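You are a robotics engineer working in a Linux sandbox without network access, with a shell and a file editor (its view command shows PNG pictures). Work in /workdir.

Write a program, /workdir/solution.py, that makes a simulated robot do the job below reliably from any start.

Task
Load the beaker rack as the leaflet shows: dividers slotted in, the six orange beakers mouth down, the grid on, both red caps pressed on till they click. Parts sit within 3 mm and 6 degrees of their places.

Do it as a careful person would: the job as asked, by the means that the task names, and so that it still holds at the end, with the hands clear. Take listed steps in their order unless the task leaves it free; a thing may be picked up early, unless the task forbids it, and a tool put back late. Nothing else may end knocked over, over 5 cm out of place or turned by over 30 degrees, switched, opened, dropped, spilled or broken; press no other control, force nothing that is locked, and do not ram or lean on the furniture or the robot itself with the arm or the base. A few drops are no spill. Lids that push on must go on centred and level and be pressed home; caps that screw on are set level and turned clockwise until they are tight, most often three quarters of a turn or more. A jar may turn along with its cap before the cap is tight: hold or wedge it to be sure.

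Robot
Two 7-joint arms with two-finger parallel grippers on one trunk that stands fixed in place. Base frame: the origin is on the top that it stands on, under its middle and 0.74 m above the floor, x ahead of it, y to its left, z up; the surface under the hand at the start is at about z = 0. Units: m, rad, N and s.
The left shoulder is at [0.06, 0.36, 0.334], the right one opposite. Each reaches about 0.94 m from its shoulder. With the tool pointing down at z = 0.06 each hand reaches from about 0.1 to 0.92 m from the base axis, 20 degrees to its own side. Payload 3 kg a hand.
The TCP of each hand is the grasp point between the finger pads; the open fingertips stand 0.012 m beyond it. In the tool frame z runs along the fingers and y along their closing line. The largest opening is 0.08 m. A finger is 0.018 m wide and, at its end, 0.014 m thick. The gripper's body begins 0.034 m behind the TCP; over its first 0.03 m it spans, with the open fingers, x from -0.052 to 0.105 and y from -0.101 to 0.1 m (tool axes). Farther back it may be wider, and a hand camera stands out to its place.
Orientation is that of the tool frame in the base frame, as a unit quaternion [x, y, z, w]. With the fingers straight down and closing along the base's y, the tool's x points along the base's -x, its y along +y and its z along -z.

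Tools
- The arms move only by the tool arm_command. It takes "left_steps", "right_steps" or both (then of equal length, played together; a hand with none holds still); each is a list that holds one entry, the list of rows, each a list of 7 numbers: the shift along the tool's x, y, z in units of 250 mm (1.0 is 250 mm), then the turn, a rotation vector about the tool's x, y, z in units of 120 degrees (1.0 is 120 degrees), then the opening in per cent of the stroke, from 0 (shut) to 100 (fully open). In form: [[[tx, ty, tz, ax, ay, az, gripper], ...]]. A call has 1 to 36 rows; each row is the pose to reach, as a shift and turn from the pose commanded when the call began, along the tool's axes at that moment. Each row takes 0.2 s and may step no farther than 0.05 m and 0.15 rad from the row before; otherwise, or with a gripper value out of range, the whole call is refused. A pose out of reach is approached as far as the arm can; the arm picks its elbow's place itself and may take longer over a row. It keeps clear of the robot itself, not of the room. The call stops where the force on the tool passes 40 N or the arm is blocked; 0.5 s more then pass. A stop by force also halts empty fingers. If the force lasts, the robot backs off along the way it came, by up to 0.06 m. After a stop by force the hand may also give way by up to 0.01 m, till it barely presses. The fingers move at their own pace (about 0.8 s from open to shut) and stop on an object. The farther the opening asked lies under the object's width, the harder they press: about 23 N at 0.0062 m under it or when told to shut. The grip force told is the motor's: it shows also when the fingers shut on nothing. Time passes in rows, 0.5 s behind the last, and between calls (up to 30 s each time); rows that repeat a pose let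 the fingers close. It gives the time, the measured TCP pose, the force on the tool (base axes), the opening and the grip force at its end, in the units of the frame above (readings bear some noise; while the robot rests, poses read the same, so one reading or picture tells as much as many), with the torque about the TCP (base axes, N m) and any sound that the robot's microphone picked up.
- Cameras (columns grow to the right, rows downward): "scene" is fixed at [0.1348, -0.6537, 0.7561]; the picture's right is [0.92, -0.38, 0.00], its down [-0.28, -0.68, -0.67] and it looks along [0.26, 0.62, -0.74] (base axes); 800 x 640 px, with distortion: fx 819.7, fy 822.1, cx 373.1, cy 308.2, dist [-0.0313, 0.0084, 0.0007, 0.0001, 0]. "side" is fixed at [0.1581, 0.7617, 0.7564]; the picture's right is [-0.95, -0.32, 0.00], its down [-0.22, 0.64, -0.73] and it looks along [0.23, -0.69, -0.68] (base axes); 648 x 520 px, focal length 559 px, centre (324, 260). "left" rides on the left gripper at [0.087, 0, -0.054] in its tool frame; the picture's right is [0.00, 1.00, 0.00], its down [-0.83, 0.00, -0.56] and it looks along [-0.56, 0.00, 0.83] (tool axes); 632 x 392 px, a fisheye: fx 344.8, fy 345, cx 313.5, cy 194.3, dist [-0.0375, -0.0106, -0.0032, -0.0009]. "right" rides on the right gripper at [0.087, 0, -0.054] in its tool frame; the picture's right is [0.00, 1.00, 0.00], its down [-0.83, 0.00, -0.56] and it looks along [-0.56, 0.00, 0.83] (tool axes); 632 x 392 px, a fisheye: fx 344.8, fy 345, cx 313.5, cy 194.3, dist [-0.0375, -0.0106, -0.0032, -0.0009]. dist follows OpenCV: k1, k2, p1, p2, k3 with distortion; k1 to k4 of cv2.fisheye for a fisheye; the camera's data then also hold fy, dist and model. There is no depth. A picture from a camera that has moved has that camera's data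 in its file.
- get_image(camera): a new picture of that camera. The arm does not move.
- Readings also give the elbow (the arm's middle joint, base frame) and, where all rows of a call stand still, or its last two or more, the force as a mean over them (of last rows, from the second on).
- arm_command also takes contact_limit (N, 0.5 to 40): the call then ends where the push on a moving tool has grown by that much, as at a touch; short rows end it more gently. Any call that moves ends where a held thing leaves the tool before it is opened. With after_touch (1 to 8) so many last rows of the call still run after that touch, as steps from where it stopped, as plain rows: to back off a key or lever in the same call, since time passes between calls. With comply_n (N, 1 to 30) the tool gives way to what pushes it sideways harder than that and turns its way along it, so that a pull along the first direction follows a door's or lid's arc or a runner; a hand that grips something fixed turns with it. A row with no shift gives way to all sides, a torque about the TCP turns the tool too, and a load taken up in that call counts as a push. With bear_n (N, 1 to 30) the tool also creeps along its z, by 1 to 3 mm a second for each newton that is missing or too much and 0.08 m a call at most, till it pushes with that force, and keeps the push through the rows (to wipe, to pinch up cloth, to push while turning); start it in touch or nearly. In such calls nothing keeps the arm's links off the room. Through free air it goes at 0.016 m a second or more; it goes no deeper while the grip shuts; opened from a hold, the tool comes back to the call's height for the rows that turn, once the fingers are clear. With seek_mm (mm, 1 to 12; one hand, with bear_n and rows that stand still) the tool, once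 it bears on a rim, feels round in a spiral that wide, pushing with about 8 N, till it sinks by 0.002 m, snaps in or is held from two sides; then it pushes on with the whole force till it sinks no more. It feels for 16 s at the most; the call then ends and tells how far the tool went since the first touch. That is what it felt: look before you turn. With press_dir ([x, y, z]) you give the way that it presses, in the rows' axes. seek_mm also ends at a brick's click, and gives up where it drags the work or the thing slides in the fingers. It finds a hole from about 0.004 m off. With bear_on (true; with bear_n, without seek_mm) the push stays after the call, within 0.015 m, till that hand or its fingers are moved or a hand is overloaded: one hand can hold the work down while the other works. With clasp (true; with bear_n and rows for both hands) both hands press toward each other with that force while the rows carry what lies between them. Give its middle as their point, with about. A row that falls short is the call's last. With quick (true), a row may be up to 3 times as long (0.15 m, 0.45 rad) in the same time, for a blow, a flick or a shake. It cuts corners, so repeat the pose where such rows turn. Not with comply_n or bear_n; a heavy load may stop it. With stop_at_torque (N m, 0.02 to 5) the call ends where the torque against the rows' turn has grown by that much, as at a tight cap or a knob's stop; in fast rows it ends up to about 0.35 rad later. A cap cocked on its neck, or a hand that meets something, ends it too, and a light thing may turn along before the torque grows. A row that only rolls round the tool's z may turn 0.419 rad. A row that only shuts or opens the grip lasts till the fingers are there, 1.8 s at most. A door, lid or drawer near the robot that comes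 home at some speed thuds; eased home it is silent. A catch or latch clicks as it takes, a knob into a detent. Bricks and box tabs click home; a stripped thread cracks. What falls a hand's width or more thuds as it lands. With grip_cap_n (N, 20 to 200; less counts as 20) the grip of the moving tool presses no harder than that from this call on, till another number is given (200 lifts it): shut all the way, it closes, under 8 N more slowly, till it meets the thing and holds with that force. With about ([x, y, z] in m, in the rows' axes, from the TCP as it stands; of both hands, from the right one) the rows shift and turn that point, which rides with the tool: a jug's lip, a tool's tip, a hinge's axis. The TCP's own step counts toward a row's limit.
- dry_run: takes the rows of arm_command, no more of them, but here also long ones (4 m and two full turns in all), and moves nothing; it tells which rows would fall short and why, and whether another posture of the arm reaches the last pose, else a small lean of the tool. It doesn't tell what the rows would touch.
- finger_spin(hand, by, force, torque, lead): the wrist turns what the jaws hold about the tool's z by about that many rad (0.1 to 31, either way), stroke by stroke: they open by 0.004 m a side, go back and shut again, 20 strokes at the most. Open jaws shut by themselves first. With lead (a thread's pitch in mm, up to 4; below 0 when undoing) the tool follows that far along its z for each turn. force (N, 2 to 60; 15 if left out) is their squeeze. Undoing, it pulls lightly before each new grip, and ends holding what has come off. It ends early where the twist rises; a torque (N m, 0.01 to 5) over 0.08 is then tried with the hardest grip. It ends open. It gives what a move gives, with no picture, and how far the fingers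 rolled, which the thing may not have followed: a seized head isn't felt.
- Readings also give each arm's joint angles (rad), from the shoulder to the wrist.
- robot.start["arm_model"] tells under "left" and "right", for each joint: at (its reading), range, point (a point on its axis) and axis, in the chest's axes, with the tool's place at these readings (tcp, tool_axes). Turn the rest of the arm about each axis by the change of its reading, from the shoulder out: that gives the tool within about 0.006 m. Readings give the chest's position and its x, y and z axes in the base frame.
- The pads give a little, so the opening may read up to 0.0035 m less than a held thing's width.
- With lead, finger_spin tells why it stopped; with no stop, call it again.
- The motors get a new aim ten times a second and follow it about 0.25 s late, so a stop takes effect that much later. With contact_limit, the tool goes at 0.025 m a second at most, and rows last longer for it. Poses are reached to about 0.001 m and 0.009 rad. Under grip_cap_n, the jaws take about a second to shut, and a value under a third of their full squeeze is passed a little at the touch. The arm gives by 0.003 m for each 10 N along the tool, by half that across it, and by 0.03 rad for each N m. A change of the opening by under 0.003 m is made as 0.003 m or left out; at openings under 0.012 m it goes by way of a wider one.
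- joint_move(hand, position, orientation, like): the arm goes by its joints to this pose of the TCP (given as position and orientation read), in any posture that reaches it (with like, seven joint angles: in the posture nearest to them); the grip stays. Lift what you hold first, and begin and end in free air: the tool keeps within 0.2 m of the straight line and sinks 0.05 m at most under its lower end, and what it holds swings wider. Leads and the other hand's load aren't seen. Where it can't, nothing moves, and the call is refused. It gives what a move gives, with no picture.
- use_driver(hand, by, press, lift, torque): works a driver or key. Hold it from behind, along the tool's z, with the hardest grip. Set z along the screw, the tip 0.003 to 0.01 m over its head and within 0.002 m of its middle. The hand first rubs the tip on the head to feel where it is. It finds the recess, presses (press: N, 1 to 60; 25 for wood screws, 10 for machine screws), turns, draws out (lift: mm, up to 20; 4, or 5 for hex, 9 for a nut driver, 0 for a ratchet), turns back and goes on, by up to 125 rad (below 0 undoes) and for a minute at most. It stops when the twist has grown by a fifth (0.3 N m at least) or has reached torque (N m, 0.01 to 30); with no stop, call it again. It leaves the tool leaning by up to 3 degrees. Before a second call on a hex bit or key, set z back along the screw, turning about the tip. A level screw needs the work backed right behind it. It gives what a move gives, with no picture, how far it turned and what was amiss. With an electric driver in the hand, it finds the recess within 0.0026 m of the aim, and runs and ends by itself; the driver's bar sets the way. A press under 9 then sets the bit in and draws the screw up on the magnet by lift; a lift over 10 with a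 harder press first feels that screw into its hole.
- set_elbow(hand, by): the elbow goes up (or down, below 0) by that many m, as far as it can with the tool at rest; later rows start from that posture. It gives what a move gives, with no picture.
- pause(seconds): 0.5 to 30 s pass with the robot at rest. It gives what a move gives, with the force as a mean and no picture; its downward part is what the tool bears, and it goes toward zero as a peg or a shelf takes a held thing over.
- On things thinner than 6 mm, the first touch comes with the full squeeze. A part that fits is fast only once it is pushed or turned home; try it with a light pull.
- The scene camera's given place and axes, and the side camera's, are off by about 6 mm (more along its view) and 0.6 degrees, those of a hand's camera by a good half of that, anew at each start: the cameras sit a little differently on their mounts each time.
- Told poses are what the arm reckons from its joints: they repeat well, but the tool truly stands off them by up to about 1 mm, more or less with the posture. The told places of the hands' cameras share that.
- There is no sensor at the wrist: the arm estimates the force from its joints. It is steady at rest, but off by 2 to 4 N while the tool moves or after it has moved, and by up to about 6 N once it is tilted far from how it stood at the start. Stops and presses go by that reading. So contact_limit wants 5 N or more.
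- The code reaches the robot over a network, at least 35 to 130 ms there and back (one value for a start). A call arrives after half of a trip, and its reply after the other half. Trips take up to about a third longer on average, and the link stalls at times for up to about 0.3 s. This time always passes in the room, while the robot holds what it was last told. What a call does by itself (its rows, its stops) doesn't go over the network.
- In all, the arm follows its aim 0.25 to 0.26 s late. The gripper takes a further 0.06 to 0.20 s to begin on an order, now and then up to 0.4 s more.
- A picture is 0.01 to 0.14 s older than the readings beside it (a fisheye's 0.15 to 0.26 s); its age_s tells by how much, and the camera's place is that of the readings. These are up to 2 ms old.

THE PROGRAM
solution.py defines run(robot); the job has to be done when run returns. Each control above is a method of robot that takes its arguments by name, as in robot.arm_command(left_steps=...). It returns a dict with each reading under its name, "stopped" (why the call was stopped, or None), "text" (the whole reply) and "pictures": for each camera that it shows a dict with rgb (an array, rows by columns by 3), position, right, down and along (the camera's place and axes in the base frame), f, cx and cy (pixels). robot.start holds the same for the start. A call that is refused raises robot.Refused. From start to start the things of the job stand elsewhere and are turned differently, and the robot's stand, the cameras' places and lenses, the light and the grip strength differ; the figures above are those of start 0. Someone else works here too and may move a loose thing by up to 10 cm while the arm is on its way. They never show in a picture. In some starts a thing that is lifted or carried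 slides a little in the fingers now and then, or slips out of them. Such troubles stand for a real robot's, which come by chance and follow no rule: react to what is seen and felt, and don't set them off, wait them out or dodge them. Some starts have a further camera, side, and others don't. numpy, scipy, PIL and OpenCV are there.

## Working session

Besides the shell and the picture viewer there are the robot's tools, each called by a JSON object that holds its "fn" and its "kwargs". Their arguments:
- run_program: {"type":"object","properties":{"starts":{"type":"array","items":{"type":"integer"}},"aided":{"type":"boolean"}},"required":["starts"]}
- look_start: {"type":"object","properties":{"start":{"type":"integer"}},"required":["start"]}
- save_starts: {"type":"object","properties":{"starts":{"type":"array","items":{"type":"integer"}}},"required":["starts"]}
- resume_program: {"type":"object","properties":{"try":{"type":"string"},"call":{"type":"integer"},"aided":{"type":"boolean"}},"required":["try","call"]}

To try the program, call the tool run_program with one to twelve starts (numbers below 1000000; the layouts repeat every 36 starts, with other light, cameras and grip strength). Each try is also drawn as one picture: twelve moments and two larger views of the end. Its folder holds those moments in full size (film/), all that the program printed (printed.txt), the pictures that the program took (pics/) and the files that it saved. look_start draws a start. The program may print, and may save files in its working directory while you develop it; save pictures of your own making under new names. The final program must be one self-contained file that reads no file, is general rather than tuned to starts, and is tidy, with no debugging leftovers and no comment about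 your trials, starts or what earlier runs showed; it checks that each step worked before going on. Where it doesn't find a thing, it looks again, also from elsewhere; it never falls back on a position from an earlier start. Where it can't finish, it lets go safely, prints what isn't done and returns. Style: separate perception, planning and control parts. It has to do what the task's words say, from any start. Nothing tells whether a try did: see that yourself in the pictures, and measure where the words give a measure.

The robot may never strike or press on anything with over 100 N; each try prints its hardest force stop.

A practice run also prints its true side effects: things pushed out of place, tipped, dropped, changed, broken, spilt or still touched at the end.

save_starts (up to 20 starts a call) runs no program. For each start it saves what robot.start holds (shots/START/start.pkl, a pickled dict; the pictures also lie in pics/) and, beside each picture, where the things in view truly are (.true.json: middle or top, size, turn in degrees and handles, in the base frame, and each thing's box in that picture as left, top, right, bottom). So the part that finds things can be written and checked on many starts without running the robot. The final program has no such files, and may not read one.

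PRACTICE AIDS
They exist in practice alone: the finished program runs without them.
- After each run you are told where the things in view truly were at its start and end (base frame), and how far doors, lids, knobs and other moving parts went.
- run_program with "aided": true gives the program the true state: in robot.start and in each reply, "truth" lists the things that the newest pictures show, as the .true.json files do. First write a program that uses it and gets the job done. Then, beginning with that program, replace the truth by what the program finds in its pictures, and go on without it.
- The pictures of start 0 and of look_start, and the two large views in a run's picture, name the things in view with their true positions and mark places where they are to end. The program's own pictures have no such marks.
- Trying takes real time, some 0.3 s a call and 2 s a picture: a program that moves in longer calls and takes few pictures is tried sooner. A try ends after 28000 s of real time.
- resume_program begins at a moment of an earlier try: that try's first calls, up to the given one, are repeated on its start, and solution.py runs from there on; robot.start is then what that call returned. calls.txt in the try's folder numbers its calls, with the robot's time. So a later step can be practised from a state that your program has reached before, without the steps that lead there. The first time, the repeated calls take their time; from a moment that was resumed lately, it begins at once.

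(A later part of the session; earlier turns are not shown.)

```bash
cd /workdir; cat src/60_job.py
```

```text
# =============================================================================
# The job
# =============================================================================

SETBACKS_PER_KIND = 14
STEPS_PER_KIND = 40
FAR, CLOSE = 0.32, 0.22
SEARCH_HEIGHT = 0.19
TOUR = [(x, y, 0) for x in (0.2, 0.45) for y in (-0.3, 0, 0.3)]
SLIDING = (0.003, 0.0005, 0.006, 0.005, 0.05, 0.01)
ASKEW = (0.008, 0.002, 0.01, 0.06, 0.12, 0.04)
SEAT_SHIFT, SEAT_RISE = 0.0018, 0.003
STRAIGHTENINGS = 3


class Job:
    """The steps of the job, each with its check."""

    def __init__(self, robot):
        link = Link(robot)
        self.hands = {side: Hand(link, side) for side in SIDES}
        arms = {side: hand.arm for side, hand in self.hands.items()}
        self.bench = Bench(fixed_solids([arm.shoulder for arm in arms.values()]))
        self.pilot = Pilot(self.hands, self.bench)
        self.planner = Planner(arms, self.bench)
        self.lost = {}          # for each shape, where one of its things was last known
        self.unclicked = 0
        self.straightened = []
        self.attempt = None     # the arm and the pose of its tool in the step under way

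    def run(self):
        self.persist(self.survey, 2)
        for shape in ORDER:
            self.persist(lambda: self.load(shape), SETBACKS_PER_KIND)
        self.persist(self.finish, 3)

    def persist(self, step, patience):
        """Do the step, and begin it again after setbacks."""
        for _ in range(patience + 1):
            try:
                return step()
            except Loss as loss:
                self.lose(loss.thing)
                reason = loss
            except Setback as setback:
                if self.attempt:
                    self.planner.shun(*self.attempt)
                reason = setback
            note("SETBACK", reason, *[h.pose[:3, 3] * 1000 for h in self.hands.values() if not self.pilot.parked(h)])  #DEV
            self.attempt = None
        raise GiveUp(reason)

    def lose(self, thing):
        self.bench.replace(thing)
        self.lost[thing.shape] = thing.middle * (1, 1, 0)

    def load(self, shape):
        """Bring all things of a shape into their places."""
        for _ in range(STEPS_PER_KIND):
            snapshot(self)  #DEV
            crooked = self.crooked(shape)
            if not crooked and not self.bench.vacant(shape):
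                return
            self.regain()
            holder = next((hand for hand in self.hands.values() if hand.load), None)
            if holder:
                self.deliver(holder)
            elif self.bench.missing(shape) > 0:
                self.search(shape)
            elif crooked:
                self.straighten(crooked[0])
            else:
                self.fetch(shape)
            self.attempt = None
        raise GiveUp(f"there is no getting on with the {shape.name}")

    def crooked(self, shape):
        """The places of the seated beakers that should be shifted a little."""
        return [place for place in self.bench.seated if place.shape is shape is BEAKER
                and self.bench.misplacement(place)[0] > SEAT_SHIFT and self.straightened.count(place) < STRAIGHTENINGS]

    def regain(self):
        """Bring both hands into free air, wherever the last step left them."""
        for hand in self.hands.values():
            if not hand.load and hand.asked < hand.width:
                hand.grip(min(STROKE, hand.width + 0.008))
            self.pilot.withdraw(hand)

    def finish(self):
        self.regain()
        for hand in self.hands.values():
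            self.pilot.park(hand)

    def let_go(self):
        """Bring what is held back to where it was taken, and clear the bench."""
        for hand in self.hands.values():
            if hand.load:
                self.pilot.withdraw(hand)
                self.pilot.travel(hand, self.pilot.above(hand, hand.load.source))
                hand.feel(hand.load.source)
                hand.release(min(STROKE, hand.width + 0.01))
        self.finish()

    # ---- finding things ---------------------------------------------------------

    def survey(self):
        """Find the table, the rack and the parts, and calibrate both cameras on the rack."""
        bench, pilot, views = self.bench, self.pilot, []
        for hand in self.hands.values():
            hand.slide(shift(z=max(0, 0.36 - hand.pose[2, 3])) @ hand.pose)
        for hand in self.hands.values():
            pilot.park(pilot.other(hand))
            y = 0.2 * np.sign(hand.arm.shoulder[1])
            views += [pilot.look_from(hand, gaze((x, y, 0), 0, 30 * DEGREE, 0.45)) for x in (0.46, 0.27)]
        bench.read_table(views)
        bench.unknown_height = 0
        bench.rack = bench.guess_rack(views)
        if bench.rack is None:
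            raise Setback("the rack is not in sight")
        for hand in reversed(self.hands.values()):
            self.calibrate(hand)
        bench.read_table(views)
        for shape in ORDER:
            bench.read_upright(shape, views)
        bench.read_bare(views)
        note("survey", *bench.things(), len(bench.bare), len(bench.leaflets))  #DEV

    def calibrate(self, hand):
        bench, pilot = self.bench, self.pilot
        pilot.park(pilot.other(hand))
        options = vantages(pilot.airspace(hand), bench.rack.pose[:3, 3] + 0.02 * Z, 0.24)
        views = []
        for count in (6, 4, 4) if len(options) else ():
            chosen = spread_out(options, hand.arm, count)
            options = options[[not (option == chosen).all((1, 2)).any() for option in options]]
            views += pilot.tour(hand, chosen)
            rack = calibrate(hand.camera, views, bench.rack)
            if rack:
                bench.rack = rack
                note("cal", hand.side, bench.rack, between(CAMERA_MOUNT, hand.camera.mount), len(views))  #DEV
                return
        raise Setback(f"the {hand.side} camera cannot be calibrated on the rack")

    def review(self, views):
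        """Keep up with beakers and caps that have been moved."""
        for thing in self.bench.forget_moved(views):
            note("moved", thing)  #DEV
            self.lose(thing)
        for shape in (BEAKER, CAP):
            if shape in self.lost and not any(hand.load for hand in self.hands.values()):
                self.bench.read_upright(shape, views)

    def search(self, shape):
        """Look for missing things: first where one was last known, then all over the table."""
        bench, pilot = self.bench, self.pilot
        first = self.lost.get(shape, bench.rack.middle)
        others = sorted([bench.rack.middle, *np.array(TOUR)], key=lambda spot: np.linalg.norm(spot - first))
        for spot in [first, *others]:
            spot = np.clip(spot, (0.15, -0.4, 0.03), (0.5, 0.45, 0.03))
            bench.unknown_height = SEARCH_HEIGHT
            hand = pilot.onlooker(spot, FAR)
            points = spot + np.c_[circle(0.09), np.zeros(40)]
            views = pilot.look_at(hand, points, bench.solids(), FAR, 4)
            bench.unknown_height = 0
            if not views:
                continue
            bench.read_rack(views)
            self.review(views)
            bench.read_upright(shape, views)
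            if bench.missing(shape) > 0:
                self.pursue(shape, views, np.clip(rectangle(0.25, 0.25, *spot[:2]), bench.table.min(0), bench.table.max(0)))
            note("search", spot, *bench.lying(shape))  #DEV
            if bench.missing(shape) <= 0:
                return
        raise GiveUp(f"a {shape.name} is nowhere to be seen")

    def pursue(self, shape, views, outline):
        """Go close to whatever may be a missing thing, and take it in if it is one."""
        bench, pilot = self.bench, self.pilot
        for guess in bench.suspects(shape, views, outline):
            rough = settle(guess, views, bench.solids())
            note("suspect", guess, rough, rough.count)  #DEV
            if bench.missing(shape) > 0 and (guess.support > 0.5 or plain(rough, 0.4)):
                guess = rough if plain(rough) else guess
                bench.unknown_height = guess.skin[:, 2].max()
                close = pilot.look_at(pilot.onlooker(guess.middle, CLOSE), guess.skin, bench.solids(), CLOSE, 3)
                bench.unknown_height = 0
                seen = settle(guess, close + views * (not shape.round), bench.solids())
                note("  close", seen, seen.count)  #DEV
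                bench.admit([seen])

    def find_rack(self, hand):
        """Look at the rack from several sides; tell whether it has been moved more than a little."""
        bench = self.bench
        views = self.pilot.look_at(hand, bench.rack.skin, bench.tall(), FAR, 3)
        if bench.read_rack(views):
            return False
        before = bench.rack
        for guess in [before, *bench.plan(views, 0.005).candidates(RACK, turns(RACK), 0.1, 2)]:
            yaw = wrap(heading(guess.pose) - heading(before.pose), math.pi)
            guess = Thing(RACK, pose(guess.pose[:3, 3] * (1, 1, 0)) @ turn(Z, heading(before.pose) + yaw) @ shift(z=0.002))
            bench.rack = guess
            bench.rack = locate(guess, views, (0.025, 0.025, 0.003, 0.03, 0.03, 0.15), bench.solids(guess))
            if plain(bench.rack):
                return True
        bench.rack = before
        raise Setback("the rack is not where it was")

    # ---- taking things ----------------------------------------------------------

    def fetch(self, shape):
        move = self.planner.next_move(shape)
        if move is None:
            raise GiveUp(f"no hand can take the {shape.name} where it lies")
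        note("move", round(move.mark, 2), "place" if move.place else "partner" if move.partner else "relay")  #DEV
        self.pick(move.take, ROUGH)

    def pick(self, take, spread):
        """Look closely at a thing and grip it, unless something new is seen next to it."""
        bench, pilot = self.bench, self.pilot
        thing, shape, grip, hand = take.thing, take.thing.shape, take.grip, self.hands[take.side]
        load = Load(shape, inverse(grip.tool), width=grip.width, usual=grip in usual_grips(shape))
        self.attempt = hand.side, thing.pose @ take.tool
        top = pilot.above(hand, thing.pose @ take.tool, load)
        pilot.park(pilot.other(hand))
        hand.grip(STROKE)
        views = pilot.look_at(hand, thing.skin, bench.solids(thing), CLOSE, 1, [top])
        views.append(pilot.look_from(hand, top))
        seen = locate(thing, views, spread, bench.solids(thing))
        note("pick", hand.side, seen, "moved", between(thing.pose, seen.pose), "grip", tw(grip.tool))  #DEV
        if not plain(seen):
            raise Loss(thing)
        bench.replace(thing, seen)
        known = list(bench.loose)
        self.review(views)
        if seen not in bench.loose or any(new not in known and gap(new.pose, seen.pose)[0] < 0.18 for new in bench.loose):
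            return

        tool = seen.pose @ take.tool
        hand.grip(grip.taking)
        for goal in (backed_off(tool, BACK_OFF), backed_off(tool, -0.0015 * grip.graze)):
            if hand.feel(goal) and not (grip.graze and gap(hand.pose, tool)[0] < 0.003):
                self.confirm(hand, seen)
                raise Setback(f"the fingers met something on their way to the {shape.name}")
            self.confirm(hand, seen)
        hand.clasp(shape)
        note("gripped", hand.width, hand.reading("finger_force"))  #DEV
        if not -0.0045 < hand.width - grip.width < 0.003 or hand.width < grip.width / 2:
            self.planner.shun(*self.attempt)
            raise Loss(seen)
        load.pose = twist(untwist(inverse(hand.pose) @ tool) * (1, 0, 1, 0, 1, 0)) @ load.pose
        load.source, load.taken = hand.pose, Thing(shape, load.pose)
        hand.load = load
        bench.replace(seen)
        if shape not in DIVIDERS:
            load.first = in_hand(load.taken, [hand.snap()], hand.pose, SLIDING)

    def confirm(self, hand, thing):
        """Make sure that the thing has stayed where it is being reached for."""
        seen = locate(thing, [hand.snap()], NEAR, self.bench.solids(thing))
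        note("  confirm", seen.count, round(seen.support, 2), between(thing.pose, seen.pose))  #DEV
        if seen.count >= 20 and seen.support < 0.3:
            raise Loss(thing)

    # ---- leaving things ---------------------------------------------------------

    def deliver(self, hand):
        planner, load = self.planner, hand.load
        grip = load.grip
        takes = [Take(hand.side, hand.held(), grip)]
        direct = load.usual and load.refusals < 3
        move = (planner.seating(takes) if direct else None) or planner.roundabout(takes)
        if move is None:
            self.put_back(hand)
            return
        self.attempt = hand.side, move.goal @ grip.tool
        if move.place:
            self.seat(hand, move)
        elif move.partner:
            self.hand_over(hand, move)
        else:
            self.set_down(hand, move.goal @ grip.tool, Thing(load.shape, resting(move.goal)))

    def put_back(self, hand):
        source, load = hand.load.source, hand.load
        self.attempt = hand.side, source
        self.set_down(hand, source, Thing(load.shape, source @ load.pose))
        raise Setback(f"the {load.shape.name} can be brought nowhere as it is held")

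    def set_down(self, hand, tool, left):
        """Leave the load at this pose of the tool, where it is expected to come to rest as `left`."""
        pilot, width = self.pilot, hand.load.width
        pilot.park(pilot.other(hand))
        pilot.travel(hand, pilot.above(hand, tool))
        note("set down", hand.side, left, tw(tool))  #DEV
        if hand.feel(backed_off(tool, BACK_OFF)) or hand.feel(tool, stride=0.004) and gap(hand.pose, tool)[0] > 0.012:
            raise Setback(f"the {left.shape.name} met something on its way down")
        self.bench.loose.append(left)
        self.shed(hand, min(STROKE, width + 0.015), left)

    def shed(self, hand, opening, left):
        """Open the fingers and rise; a beaker that clings to a pad is pushed down to strip it off."""
        load, low = hand.load, hand.pose
        hand.release(opening)
        for dip in (0.004, 0.007) if load.shape is BEAKER else ():
            hand.slide(backed_off(low, BACK_OFF), 0.008)
            if not clings(load, hand.snap(), self.bench.solids(left)):
                break
            hand.feel(backed_off(low, -dip))
        self.pilot.withdraw(hand)

    def measure(self, hand, with_rack):
        """Let the other hand's camera tell how the load sits in the fingers, and where the rack is."""
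        bench, pilot, helper = self.bench, self.pilot, self.pilot.other(hand)
        helper.grip(STROKE)
        views = pilot.look_at(helper, hand.held().skin, bench.tall(), CLOSE, 3, aside=True)
        blockers = hand.arm.solids(hand.angles, hand.width, 0.001)
        seen = in_hand(hand.load, views, hand.pose, ASKEW, blockers + bench.solids())
        note("measured", len(views), seen.count, round(seen.support, 2), between(hand.load.pose, seen.pose, np.eye(4)))  #DEV
        if plain(seen):
            hand.load.pose = seen.pose
            hand.load.first = None
        return plain(seen) and (not with_rack or bench.read_rack(views, hand.solids(0.003)))

    def hand_over(self, hand, move):
        pilot, taker, grip, shape = self.pilot, self.pilot.other(hand), move.partner, hand.load.shape
        pilot.park(taker)
        pilot.travel(hand, move.goal @ inverse(hand.load.pose))
        note("handover", hand.side, tw(move.goal), tw(grip.tool))  #DEV
        if not self.measure(hand, False):
            raise Setback(f"the held {shape.name} cannot be made out")
        hand.slide(move.goal @ inverse(hand.load.pose))
        tool = hand.held().pose @ grip.tool
        taker.grip(grip.taking)
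        pilot.travel(taker, tool @ shift(z=-0.06))
        touched = taker.feel(tool)
        if not touched:
            taker.clasp(shape)
        if touched or not grip.width / 2 < taker.width < grip.width + 0.003:
            taker.grip(grip.taking)
            taker.slide(tool @ shift(z=-0.06))
            raise Setback(f"the other hand missed the {shape.name}")
        source = hand.load.source @ hand.load.pose @ grip.tool
        hand.release(min(STROKE, hand.width + 0.016))
        taker.load = Load(shape, inverse(grip.tool), width=grip.width, source=source)
        hand.slide(hand.pose @ shift(z=-0.05), 0.01)
        pilot.park(hand)

    def seat(self, hand, move):
        """Put the load into its place in the rack."""
        bench, pilot, load, place = self.bench, self.pilot, hand.load, move.place
        seat = inverse(bench.rack.pose) @ move.goal
        mouth = place.mouth - place.pose[2, 3]

        def tool(height):
            return bench.rack.pose @ shift(z=height) @ seat @ inverse(load.pose)

        pilot.park(pilot.other(hand))
        pilot.travel(hand, pilot.above(hand, tool(0)))
        measured = (load.refusals or not load.usual) and self.measure(hand, True)
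        pilot.park(pilot.other(hand))
        views = []
        if not measured and not self.sight(hand, views):
            if self.find_rack(hand):
                return
            pilot.travel(hand, pilot.above(hand, tool(0)))
        if hand.feel(tool(mouth + 0.01)):
            load.refusals += 1
            raise Setback(f"the {load.shape.name} met something over the rack")
        if not measured:
            self.sight(hand, views)
        hand.trim(tool(mouth + 0.006))
        hand.clicked = False
        touched = hand.feel(tool(0.001 if place.shape is BEAKER else -0.002), stride=0.003)
        height = (inverse(bench.rack.pose @ seat) @ hand.held().pose)[2, 3]
        note("inserted", hand.side, touched, between(tool(0), hand.pose, bench.rack.pose @ pose((inverse(bench.rack.pose) @ tool(0))[:3, 3])), hand.reading("ft_force"))  #DEV
        if height > 0.009:
            load.refusals += 1
            raise Setback(f"the {load.shape.name} does not go in")
        if place.shape is CAP:
            self.click(hand, tool(-0.015))
        elif place.shape is BEAKER and not touched:
            hand.trim(tool(0.001))
        self.leave(hand, place)

    def straighten(self, place):
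        """Lift a seated beaker off the floor and set it in the middle of its cell."""
        bench = self.bench
        self.straightened.append(place)
        takes = self.planner.takes([bench.part(place)], usual_grips(BEAKER), [place])
        note("straighten", PLACES.index(place), len(takes))  #DEV
        if not takes:
            return
        hand, takes[0].thing = self.hands[takes[0].side], bench.unseat(place)
        self.pick(takes[0], SLID)
        if hand.load:
            error = (bench.part(place).pose - hand.held().pose)[:3, 3] * (1, 1, 0)
            goal = pose(error + 0.001 * Z) @ hand.pose
            hand.slide(shift(z=0.002) @ hand.pose)
            hand.trim(goal)
            self.leave(hand, place)

    def leave(self, hand, place):
        """Let go of the load in its place, and see how it sits."""
        self.bench.seated[place] = place.pose
        self.attempt = None
        self.shed(hand, hand.load.grip.leaving, place)
        if place.shape is CAP and not hand.clicked:
            self.press(hand, place)
        self.inspect(hand, place)

    def sight(self, hand, views):
        """Bring the rack and the load's seat in the fingers up to date from the hand's own camera."""
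        load, view = hand.load, hand.snap()
        if load.first and plain(load.first):
            now = in_hand(load.taken, [view], view.tool, SLIDING)
            flow = view.project(apply(view.tool, now.skin)) - view.project(apply(view.tool, load.first.skin))
            note("  load", now.count, round(now.support, 2), between(load.first.pose, now.pose, pose(load.pose[:3, 3])), round(np.abs(flow).max(), 1))  #DEV
            if plain(now):
                slid = np.abs(flow).max() > 4 or not load.shape.round
                load.pose = now.pose @ inverse(load.first.pose) @ load.taken.pose if slid else load.taken.pose
        views.append(view.past(hand.cargo))
        return self.bench.read_rack(views)

    def press(self, hand, place):
        """Press a cap home with the shut fingertips."""
        hand.clasp(CAP)
        tips = np.array([(x, 0, FINGERTIP) for x in (-0.008, 0, 0.008)]) @ hand.pose[:3, :3].T
        tip = tips[np.argmin(tips[:, 2] - 0.0005 * np.array([0, 1, 0]))]
        tool = pose(apply(self.bench.part(place).pose, CAP_HEIGHT * Z) - tip, hand.pose[:3, :3])
        if not hand.feel(shift(z=0.012) @ tool):
            self.click(hand, shift(z=-0.012) @ tool)
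        self.pilot.withdraw(hand)

    @staticmethod
    def click(hand, goal):
        """Push toward the goal, harder each time, until something clicks."""
        for force in (20, 30, 38):
            if not hand.clicked:
                hand.feel(goal, force, 0.001)

    def inspect(self, hand, newest):
        """Check the newest part, and those of its kind before it; what sits badly is loose again."""
        bench, clicked = self.bench, hand.clicked
        hand.grip(STROKE)
        views = [hand.snap()]
        views += self.pilot.look_at(hand, bench.part(newest).skin, bench.solids(newest), CLOSE, 2, [hand.pose])
        if not bench.read_rack(views):
            self.find_rack(hand)
        if newest.shape is CAP and clicked:
            return
        if not bench.read_seat(newest, views, 0):
            raise Loss(bench.unseat(newest))
        self.unclicked += newest.shape is CAP
        for place in [place for place in bench.seated if place.shape is newest.shape is not CAP]:
            if place is not newest:
                bench.read_seat(place, views, 0.0015)
            aside, rise = bench.misplacement(place)
            if aside > (0.007 if place.shape is BEAKER else SEAT_SHIFT) or rise > SEAT_RISE:
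                bench.unseat(place)
                raise Setback(f"a {place.shape.name} does not sit in its place")

    def undone(self):
        """What is left to do, in words."""
        left = [f"{len(self.bench.vacant(shape))} x {shape.name} not in place" for shape in ORDER if self.bench.vacant(shape)]
        left += [f"a {place.shape.name} is not in the middle of its place"
                 for place in self.bench.seated if self.bench.misplacement(place)[0] > 0.003]
        return left + [f"{self.unclicked} x cap on its pin without a click"] * (self.unclicked > 0)


def run(robot):
    job = Job(robot)
    try:
        job.run()
    except GiveUp as reason:
        print(f"Stopped: {reason}.")
        with contextlib.suppress(GiveUp):
            job.persist(job.let_go, 2)
    print("Not done: " + "; ".join(job.undone()) if job.undone() else "The rack is loaded.")
```

```bash
cd /workdir; cat src/00_head.py src/10_geometry.py src/20_shapes.py
```

```text
"""Load the beaker rack as its leaflet shows.

The order is: long divider, two short dividers, six beakers mouth down, the
grid, and two caps pressed on until they click.

The file has five parts: geometry, the shapes of the things, perception,
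planning and control, followed by the job that ties them together.
Poses are 4 x 4 matrices in the base frame; units are m, rad, N and s.
"""
import contextlib
import itertools
import math
from dataclasses import dataclass, field
from functools import cache, cached_property

import cv2
import numpy as np
from scipy import ndimage
from scipy.optimize import least_squares, linear_sum_assignment
from scipy.spatial.transform import Rotation

DEGREE = math.pi / 180
SIDES = ("right", "left")


class Setback(Exception):
    """A step did not work; it may be tried again."""


class Refusal(Setback):
    """The robot would not carry out a call."""


class Impasse(Setback):
    """An arm has no clear way to where it should go."""


class Loss(Setback):
    """A thing is not where it was thought to be."""

    def __init__(self, thing):
        super().__init__(f"the {thing.shape.name} is lost")
        self.thing = thing


class GiveUp(Exception):
    """The job cannot be finished."""
# =============================================================================
# Geometry
# =============================================================================

X, Y, Z = np.eye(3)


def pose(position=(0, 0, 0), rotation=None):
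    matrix = np.eye(4)
    matrix[:3, 3] = position
    if rotation is not None:
        matrix[:3, :3] = rotation
    return matrix


def shift(x=0.0, y=0.0, z=0.0):
    return pose((x, y, z))


def turn(axis, angle):
    return pose(rotation=Rotation.from_rotvec(np.asarray(axis) * angle).as_matrix())


def twist(vector):
    """The pose of a shift and a rotation vector."""
    return pose(vector[:3], Rotation.from_rotvec(vector[3:]).as_matrix())


def untwist(matrix):
    return np.r_[matrix[:3, 3], Rotation.from_matrix(matrix[:3, :3]).as_rotvec()]


def inverse(matrix):
    return pose(-matrix[:3, :3].T @ matrix[:3, 3], matrix[:3, :3].T)


def apply(matrix, points):
    return np.asarray(points) @ matrix[:3, :3].T + matrix[:3, 3]


def carried(points, poses):
    """The points at each of the poses."""
    return points @ poses[:, :3, :3].transpose(0, 2, 1) + poses[:, None, :3, 3]


def unit(vectors):
    return vectors / (np.linalg.norm(vectors, axis=-1, keepdims=True) + 1e-12)


def wrap(angle, period=2 * math.pi):
    return (angle + period / 2) % period - period / 2


def heading(matrix):
    """The turn of a pose about the vertical, read from its y axis."""
    return math.atan2(-matrix[0, 1], matrix[1, 1])


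def lean(matrix):
    """The angle between a pose's z axis and the vertical."""
    return math.acos(np.clip(matrix[2, 2], -1, 1))


def levelled(matrix):
    """The pose turned about its own z axis until its y axis is level."""
    return matrix @ turn(Z, math.atan2(matrix[2, 1], matrix[2, 0]))


def gap(first, second):
    """The distance and the angle between two poses."""
    step = untwist(inverse(first) @ second)
    return np.linalg.norm(step[:3]), np.linalg.norm(step[3:])


def downward(yaw=0.0, pitch=0.0):
    """A tool orientation with the fingers down.

    At yaw 0 the camera is on the robot's side of the hand; a positive pitch
    lifts the camera and makes it look more steeply down.
    """
    return turn(Z, yaw) @ turn(Y, pitch + math.pi)


@dataclass
class Solid:
    """A box whose upright edges are rounded by `corner`, grown by `pad`."""

    frame: np.ndarray
    half: np.ndarray
    corner: float = 0.0
    pad: float = 0.0

    @classmethod
    def box(cls, x, y, z, corner=0.0):
        limits = np.array([x, y, z], float)
        return cls(pose(limits.mean(1)), np.abs(np.diff(limits))[:, 0] / 2, corner)

    @classmethod
    def cylinder(cls, radius, z, x=0.0, y=0.0):
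        return cls.box((x - radius, x + radius), (y - radius, y + radius), z, radius)

    @classmethod
    def ball(cls, centre, radius):
        return cls(pose(centre), np.zeros(3), pad=radius)

    def moved(self, matrix):
        return Solid(matrix @ self.frame, self.half, self.corner, self.pad)

    def grown(self, margin):
        return Solid(self.frame, self.half, self.corner, self.pad + margin)

    @cached_property
    def bounds(self):
        """The lowest and the highest coordinates of the solid."""
        reach = np.abs(self.frame[:3, :3]) @ self.half + self.pad
        return self.frame[:3, 3] - reach, self.frame[:3, 3] + reach

    def distance(self, points):
        beyond = np.abs((points - self.frame[:3, 3]) @ self.frame[:3, :3]) - self.half
        x, y, z = beyond[..., 0] + self.corner, beyond[..., 1] + self.corner, beyond[..., 2]
        flat = self._outside(x, y) - self.corner
        return self._outside(flat, z) - self.pad

    @staticmethod
    def _outside(a, b):
        return np.sqrt(np.maximum(a, 0) ** 2 + np.maximum(b, 0) ** 2) + np.minimum(np.maximum(a, b), 0)

    def span(self, eye, rays):
        """The distances at which unit rays from the eye enter and leave this solid."""
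        start = (eye - self.frame[:3, 3]) @ self.frame[:3, :3]
        rays = rays @ self.frame[:3, :3] + 1e-9
        half = self.half + self.pad
        first, second = (-half - start) / rays, (half - start) / rays
        enter, leave = np.maximum(np.minimum(first, second).max(1), 0), np.maximum(first, second).min(1)
        if self.corner:
            square = (rays[:, :2] ** 2).sum(1)
            nearest = -(rays[:, :2] @ start[:2]) / square
            room = half[0] ** 2 - ((start[:2] + nearest[:, None] * rays[:, :2]) ** 2).sum(1)
            chord = np.sqrt(np.maximum(room, 0) / square)
            enter, leave = np.maximum(enter, nearest - chord), np.minimum(leave, nearest + chord)
        return enter, leave

    def hides(self, eye, points, slack=0.0015):
        """Which of the points lie behind this solid, seen from the eye."""
        length = np.linalg.norm(points - eye, axis=1)
        enter, leave = self.span(eye, (points - eye) / length[:, None])
        return np.minimum(leave, length - slack) - enter > 1e-4

    def skin(self, spacing):
        """Points spread over the surface."""
        axes = [np.linspace(-h, h, math.ceil(2 * h / spacing) + 1) for h in self.half]
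        points = np.stack(np.meshgrid(*axes), -1).reshape(-1, 3)
        points = points[(np.abs(points) >= self.half - 1e-9).any(1)]
        if self.corner:
            radius = np.linalg.norm(points[:, :2], axis=1, keepdims=True)
            points[:, :2] *= np.minimum(1, self.corner / (radius + 1e-9))
        return apply(self.frame, points)


def placed(solids, matrix):
    return [solid.moved(matrix) for solid in solids]


def grown(solids, margin):
    return [solid.grown(margin) for solid in solids]


def skin_of(solids, spacing):
    return np.vstack([solid.skin(spacing) for solid in solids])
# =============================================================================
# Shapes: the hand, and the parts with their origin in the middle of their foot
# =============================================================================

STROKE = 0.08
FINGERTIP = 0.012
CAMERA_MOUNT = pose((0.0867, 0, -0.0535),
                    Rotation.from_matrix([[0, -0.8268, -0.5625], [1, 0, 0], [0, -0.5625, 0.8268]]).as_matrix())
BODY_SOLIDS = [
    Solid.box((-0.023, 0.023), (-0.102, 0.102), (-0.06, -0.034)),
    Solid.box((-0.032, 0.032), (-0.104, 0.104), (-0.14, -0.06)),
    Solid.box((-0.053, -0.023), (-0.02, 0.02), (-0.085, -0.043)),
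    Solid.box((0.023, 0.075), (-0.008, 0.008), (-0.1, -0.066)),
    Solid.box((0.07, 0.111), (-0.018, 0.018), (-0.084, -0.046)),
]
BODY_SKIN = np.vstack([solid.skin(spacing) for solid, spacing
                       in zip(BODY_SOLIDS, (0.009, 0.03, 0.012, 0.02, 0.012))])


def finger_solids(opening):
    segments = ((0, 0.014, 0.009, (-0.008, FINGERTIP)),
                (0.007, 0.020, 0.0105, (-0.022, -0.008)),
                (0.012, 0.027, 0.0115, (-0.036, -0.022)))
    return [Solid.box((-half, half), (sign * (opening / 2 + near), sign * (opening / 2 + far)), z)
            for sign in (1, -1) for near, far, half, z in segments]


def hand_solids(opening):
    return BODY_SOLIDS + finger_solids(opening)


@cache
def hand_skin(opening):
    return np.vstack([BODY_SKIN, skin_of(finger_solids(opening), 0.008)])


def fixed_solids(shoulders):
    """The robot's own post and arm bases."""
    solids = [Solid.cylinder(0.06, (0, 0.13), -0.01), Solid.cylinder(0.03, (0, 1.2), -0.05)]
    for x, y, z in shoulders:
        solids += [Solid.cylinder(0.065, (0, z), x, y), Solid.cylinder(0.08, (0, 0.14), x, y),
                   Solid.box((x - 0.16, x + 0.02), (y - 0.1, y + 0.1), (0, 0.09)), Solid.ball((x, y, z), 0.1)]
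    return solids


def rectangle(half_x, half_y, x=0.0, y=0.0):
    return np.array([[1, -1], [1, 1], [-1, 1], [-1, -1]]) * (half_x, half_y) + (x, y)


def circle(radius, x=0.0, corners=40):
    angles = np.arange(corners) * 2 * math.pi / corners
    return radius * np.c_[np.cos(angles), np.sin(angles)] + (x, 0)


def loft(layers, spacing, foot=True):
    """Samples on the edges of a body through (polygon, height) layers; a hole runs clockwise.

    Each sample holds a point and the normals of the two faces that meet there.
    """
    rings = np.array([np.c_[polygon, np.full(len(polygon), z)] for polygon, z in layers])
    onward = np.roll(rings, -1, 1)
    walls = unit(np.cross((onward - rings)[:-1], np.diff(rings, axis=0)))
    flat = np.broadcast_to(Z, rings[:1].shape)
    faces = np.concatenate([-flat, walls, flat])
    before = np.roll(walls, 1, 1)
    level = np.stack([rings, onward, faces[1:], faces[:-1]], 2)[0 if foot else 1:]
    upright = np.stack([rings[:-1], rings[1:], before, walls], 2)
    upright = upright[np.cross(before, walls)[..., 2] > 0] if foot else upright[:0, 0]
    samples = []
    for first, last, *normals in np.concatenate([level.reshape(-1, 4, 3), upright]):
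        count = max(1, round(np.linalg.norm(last - first) / spacing))
        samples += [(first + (last - first) * (k + 0.5) / count, *normals) for k in range(count)]
    return np.array(samples)


def prism(polygon, z, spacing, foot=True):
    return loft([(polygon, z[0]), (polygon, z[1])], spacing, foot)


def lathe(profile, spacing, x=0.0, corners=40):
    return loft([(circle(radius, x, corners), z) for radius, z in profile], spacing)


def moved_edges(edges, matrix):
    edges = edges @ matrix[:3, :3].T
    edges[:, 0] += matrix[:3, 3]
    return edges


@dataclass(eq=False)
class Shape:
    """What a kind of thing looks like and what room it takes."""

    name: str
    solids: list
    edges: np.ndarray
    colour: str
    levels: tuple               # heights at which its sections tell it from other things
    contrast: tuple = None      # weights of red, green and blue that make it brighter than its ground
    creased: bool = True        # whether the edges of its top show against its own sides
    symmetry: float = math.pi   # the turn about its z axis that leaves it as it is; 0 if any does
    lattice: float = 0.0015     # how deep one can look into its solids

    @property
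    def round(self):
        return not self.symmetry

    @cached_property
    def skin(self):
        return skin_of(self.solids, 0.012)

    @cached_property
    def middle(self):
        return (self.skin.min(0) + self.skin.max(0)) / 2


RACK_INSIDE = (0.1001, 0.0661)
RACK_RIM = 0.0498
RACK_FLOOR = 0.0048
PIN_X = 0.113
POST_TOP = 0.0875
PIN_TOP = 0.108
CROSS_X = 0.034
CELL_X, CELL_Y = 0.068, 0.034
DIVIDER_HEIGHT = 0.056
DIVIDER_THICKNESS = 0.004
BEAKER_HEIGHT = 0.08
GRID_PLATE = 0.005
GRID_HEIGHT = 0.028
CAP_HEIGHT = 0.02
STAND_TOP = 0.008
STAND_SLOTS = (-0.052, 0, 0.052)


def rack_shape():
    outer, inner = (0.1049, 0.0708), RACK_INSIDE
    edges = [prism(rectangle(*outer), (0.0007, RACK_RIM), 0.004),
             prism(rectangle(*inner)[::-1], (0, RACK_RIM), 0.004, foot=False)]
    for column, row in itertools.product(np.arange(-7.5, 8), np.arange(-4.5, 5)):
        hole = rectangle(0.003, 0.003, 0.012135 * column, 0.0126 * row)
        edges.append(prism(hole[::-1], (0, RACK_FLOOR), 0.01, foot=False))
    solids = [Solid.box((-outer[0], outer[0]), (-outer[1], outer[1]), (0, RACK_FLOOR))]
    for sign in (1, -1):
        edges += [prism(rectangle(0.0079, 0.0107, sign * PIN_X), (0.0007, POST_TOP), 0.004),
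                  lathe([(0.004, POST_TOP), (0.004, PIN_TOP - 0.003), (0.002, PIN_TOP)], 0.002, sign * PIN_X, 10)]
        solids += [Solid.box((sign * inner[0], sign * outer[0]), (-outer[1], outer[1]), (0, RACK_RIM)),
                   Solid.box((-outer[0], outer[0]), (sign * inner[1], sign * outer[1]), (0, RACK_RIM)),
                   Solid.box((sign * 0.1051, sign * 0.1209), (-0.0107, 0.0107), (0, POST_TOP)),
                   Solid.cylinder(0.004, (POST_TOP, PIN_TOP), sign * PIN_X)]
    return Shape("rack", solids, np.vstack(edges), "blue", (0.003, 0.048), (-0.8, 0, 1))


def divider_shape(name, half, windows, top_notches=(), foot_notches=()):
    height, thick = DIVIDER_HEIGHT, DIVIDER_THICKNESS / 2
    outline = [(-half, 0.004), (0.002 - half, 0)]
    for x in foot_notches:
        outline += [(x - 0.0025, 0), (x - 0.0025, height / 2), (x + 0.0025, height / 2), (x + 0.0025, 0)]
    outline += [(half - 0.002, 0), (half, 0.004), (half, height)]
    for x in top_notches:
        outline += [(x + 0.0025, height), (x + 0.0025, height / 2), (x - 0.0025, height / 2), (x - 0.0025, height)]
    outline += [(-half, height)]
    edges = [prism(np.array(outline), (-thick, thick), 0.004)]
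    edges += [prism(rectangle(0.0035, 0.014, x, height / 2)[::-1], (-thick, thick), 0.007)
              for x in sorted({sign * x for x in windows for sign in (1, -1)})]
    solids = [Solid.box((-half, half), (-thick, thick), (0, height))]
    return Shape(name, solids, moved_edges(np.vstack(edges), turn(X, math.pi / 2)), "pale", (0.054,), lattice=0.008)


def grid_shape():
    bar, spine, plate = 0.0024, 0.011, (0, GRID_PLATE)
    columns, rows = np.linspace(-0.0891, 0.0891, 6), (0.026, 0.0432)
    quarter = [(0.125, spine), (columns[-1] + bar, spine), (columns[-1] + bar, rows[1] + bar)]
    half = np.vstack([quarter, np.array(quarter)[::-1] * (-1, 1)])
    edges = [prism(np.vstack([half, -half]), plate, 0.004, foot=False)]
    solids = [Solid.box((-0.125, 0.125), (-spine, spine), plate),
              Solid.box((-0.03, 0.03), (-0.006, 0.006), (0, GRID_HEIGHT))]
    solids += [Solid.box((x - bar, x + bar), (-rows[1], rows[1]), plate) for x in columns]
    for sign in (1, -1):
        edges.append(prism(circle(0.0045, sign * PIN_X, 16)[::-1], plate, 0.004, foot=False))
        solids += [Solid.box((-0.091, 0.091), (sign * y - bar, sign * y + bar), plate) for y in rows]
        for near, far in ((spine, rows[0] - bar), (rows[0] + bar, rows[1] - bar)):
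            for left, right in zip(columns + bar, columns[1:] - bar):
                cell = rectangle((right - left) / 2, (far - near) / 2, (left + right) / 2, sign * (near + far) / 2)
                edges.append(prism(cell[::-1], plate, 0.006, foot=False))
    return Shape("grid", solids, np.vstack(edges), "pale", (0.004,), (0.5, 0, 0.5))


def leaflet_shape():
    half, depth, foot, height = 0.21, 0.184, 0.006, 0.265
    length = math.hypot(height - foot, depth)
    front = shift(z=foot) @ turn(Y, -math.atan2(height - foot, depth))
    board = Solid.box((0, length), (-half, half), (-0.02, 0)).moved(front)
    floor = Solid.box((-0.003, depth + 0.007), (-half, half), (0, foot))
    back = Solid.box((depth - 0.06, depth + 0.007), (-half, half), (0, 0.17))
    edges = prism(rectangle(length / 2, half, length / 2), (-0.001, 0), 0.01, foot=False)
    return Shape("leaflet", [board, floor, back], moved_edges(edges, front), "covered", (0.003,), (1, -0.5, 0.5),
                 symmetry=2 * math.pi, lattice=0.01)


def stand_shape():
    solids = [Solid.box((-0.06, 0.06), (-0.07, 0.07), (0, STAND_TOP))]
    solids += [Solid.box((x - 0.008, x + 0.008), (slot + y - 0.002, slot + y + 0.002), (STAND_TOP, 0.027))
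               for x in (0.049, -0.049) for slot in STAND_SLOTS for y in (0.005, -0.005)]
    edges = prism(rectangle(0.06, 0.07), (0, STAND_TOP), 0.004, foot=False)
    return Shape("divider stand", solids, edges, "wood", (0.004,), (1, -1, 0))


RACK = rack_shape()
STAND = stand_shape()
GRID = grid_shape()
LEAFLET = leaflet_shape()
LONG_DIVIDER = divider_shape("long divider", 0.0993, (0, 0.016, 0.051, 0.067, 0.083),
                             top_notches=(CROSS_X, -CROSS_X))
SHORT_DIVIDER = divider_shape("short divider", 0.0653, (0.018, 0.034, 0.05), foot_notches=(0,))
BEAKER = Shape("beaker", [Solid.cylinder(0.028, (0, 0.03)), Solid.cylinder(0.0262, (0.03, 0.055)),
                          Solid.cylinder(0.025, (0.055, BEAKER_HEIGHT))],
               lathe([(0.0275, 0), (0.0234, 0.0785), (0.0218, BEAKER_HEIGHT)], 0.004),
               "orange", (0.004, 0.04, 0.076), (1, -0.5, -0.5), creased=False, symmetry=0, lattice=1)
CAP = Shape("cap", [Solid.cylinder(0.01, (0, CAP_HEIGHT))],
            lathe([(0.0097, 0), (0.0097, 0.017), (0.0075, CAP_HEIGHT)], 0.002),
            "red", (0.002, 0.018), (1, -1.5, 0), creased=False, symmetry=0, lattice=1)
DIVIDERS = (LONG_DIVIDER, SHORT_DIVIDER)
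ORDER = (*DIVIDERS, BEAKER, GRID, CAP)


@dataclass(eq=False)
class Place:
    """Where a part belongs in the rack, and the height of its foot where it first can touch."""

    shape: Shape
    pose: np.ndarray
    mouth: float


PLACES = [Place(LONG_DIVIDER, shift(z=RACK_FLOOR), RACK_RIM)]
PLACES += [Place(SHORT_DIVIDER, shift(x, 0, RACK_FLOOR) @ turn(Z, math.pi / 2), RACK_RIM)
           for x in (CROSS_X, -CROSS_X)]
PLACES += [Place(BEAKER, shift(x, y, RACK_FLOOR), RACK_FLOOR + DIVIDER_HEIGHT)
           for x in (0, CELL_X, -CELL_X) for y in (CELL_Y, -CELL_Y)]
PLACES += [Place(GRID, shift(z=POST_TOP), PIN_TOP)]
PLACES += [Place(CAP, shift(x, 0, POST_TOP + GRID_PLATE), PIN_TOP) for x in (PIN_X, -PIN_X)]


@dataclass(eq=False)
class Thing:
    """A shape at a pose; `support` is the share of its edges that a picture showed there."""

    shape: Shape
    pose: np.ndarray
    support: float = 0.0

    @property
    def solids(self):
        return placed(self.shape.solids, self.pose)

    @property
    def skin(self):
        return apply(self.pose, self.shape.skin)

    @property
    def middle(self):
        return apply(self.pose, self.shape.middle)

    def distance(self, points):
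        return np.min([solid.distance(points) for solid in self.solids], axis=0)

    def overlaps(self, other):
        """Whether the two take up the same room, so that they cannot both be there."""
        return np.mean(other.distance(self.skin) < 0.003) > 0.4
```

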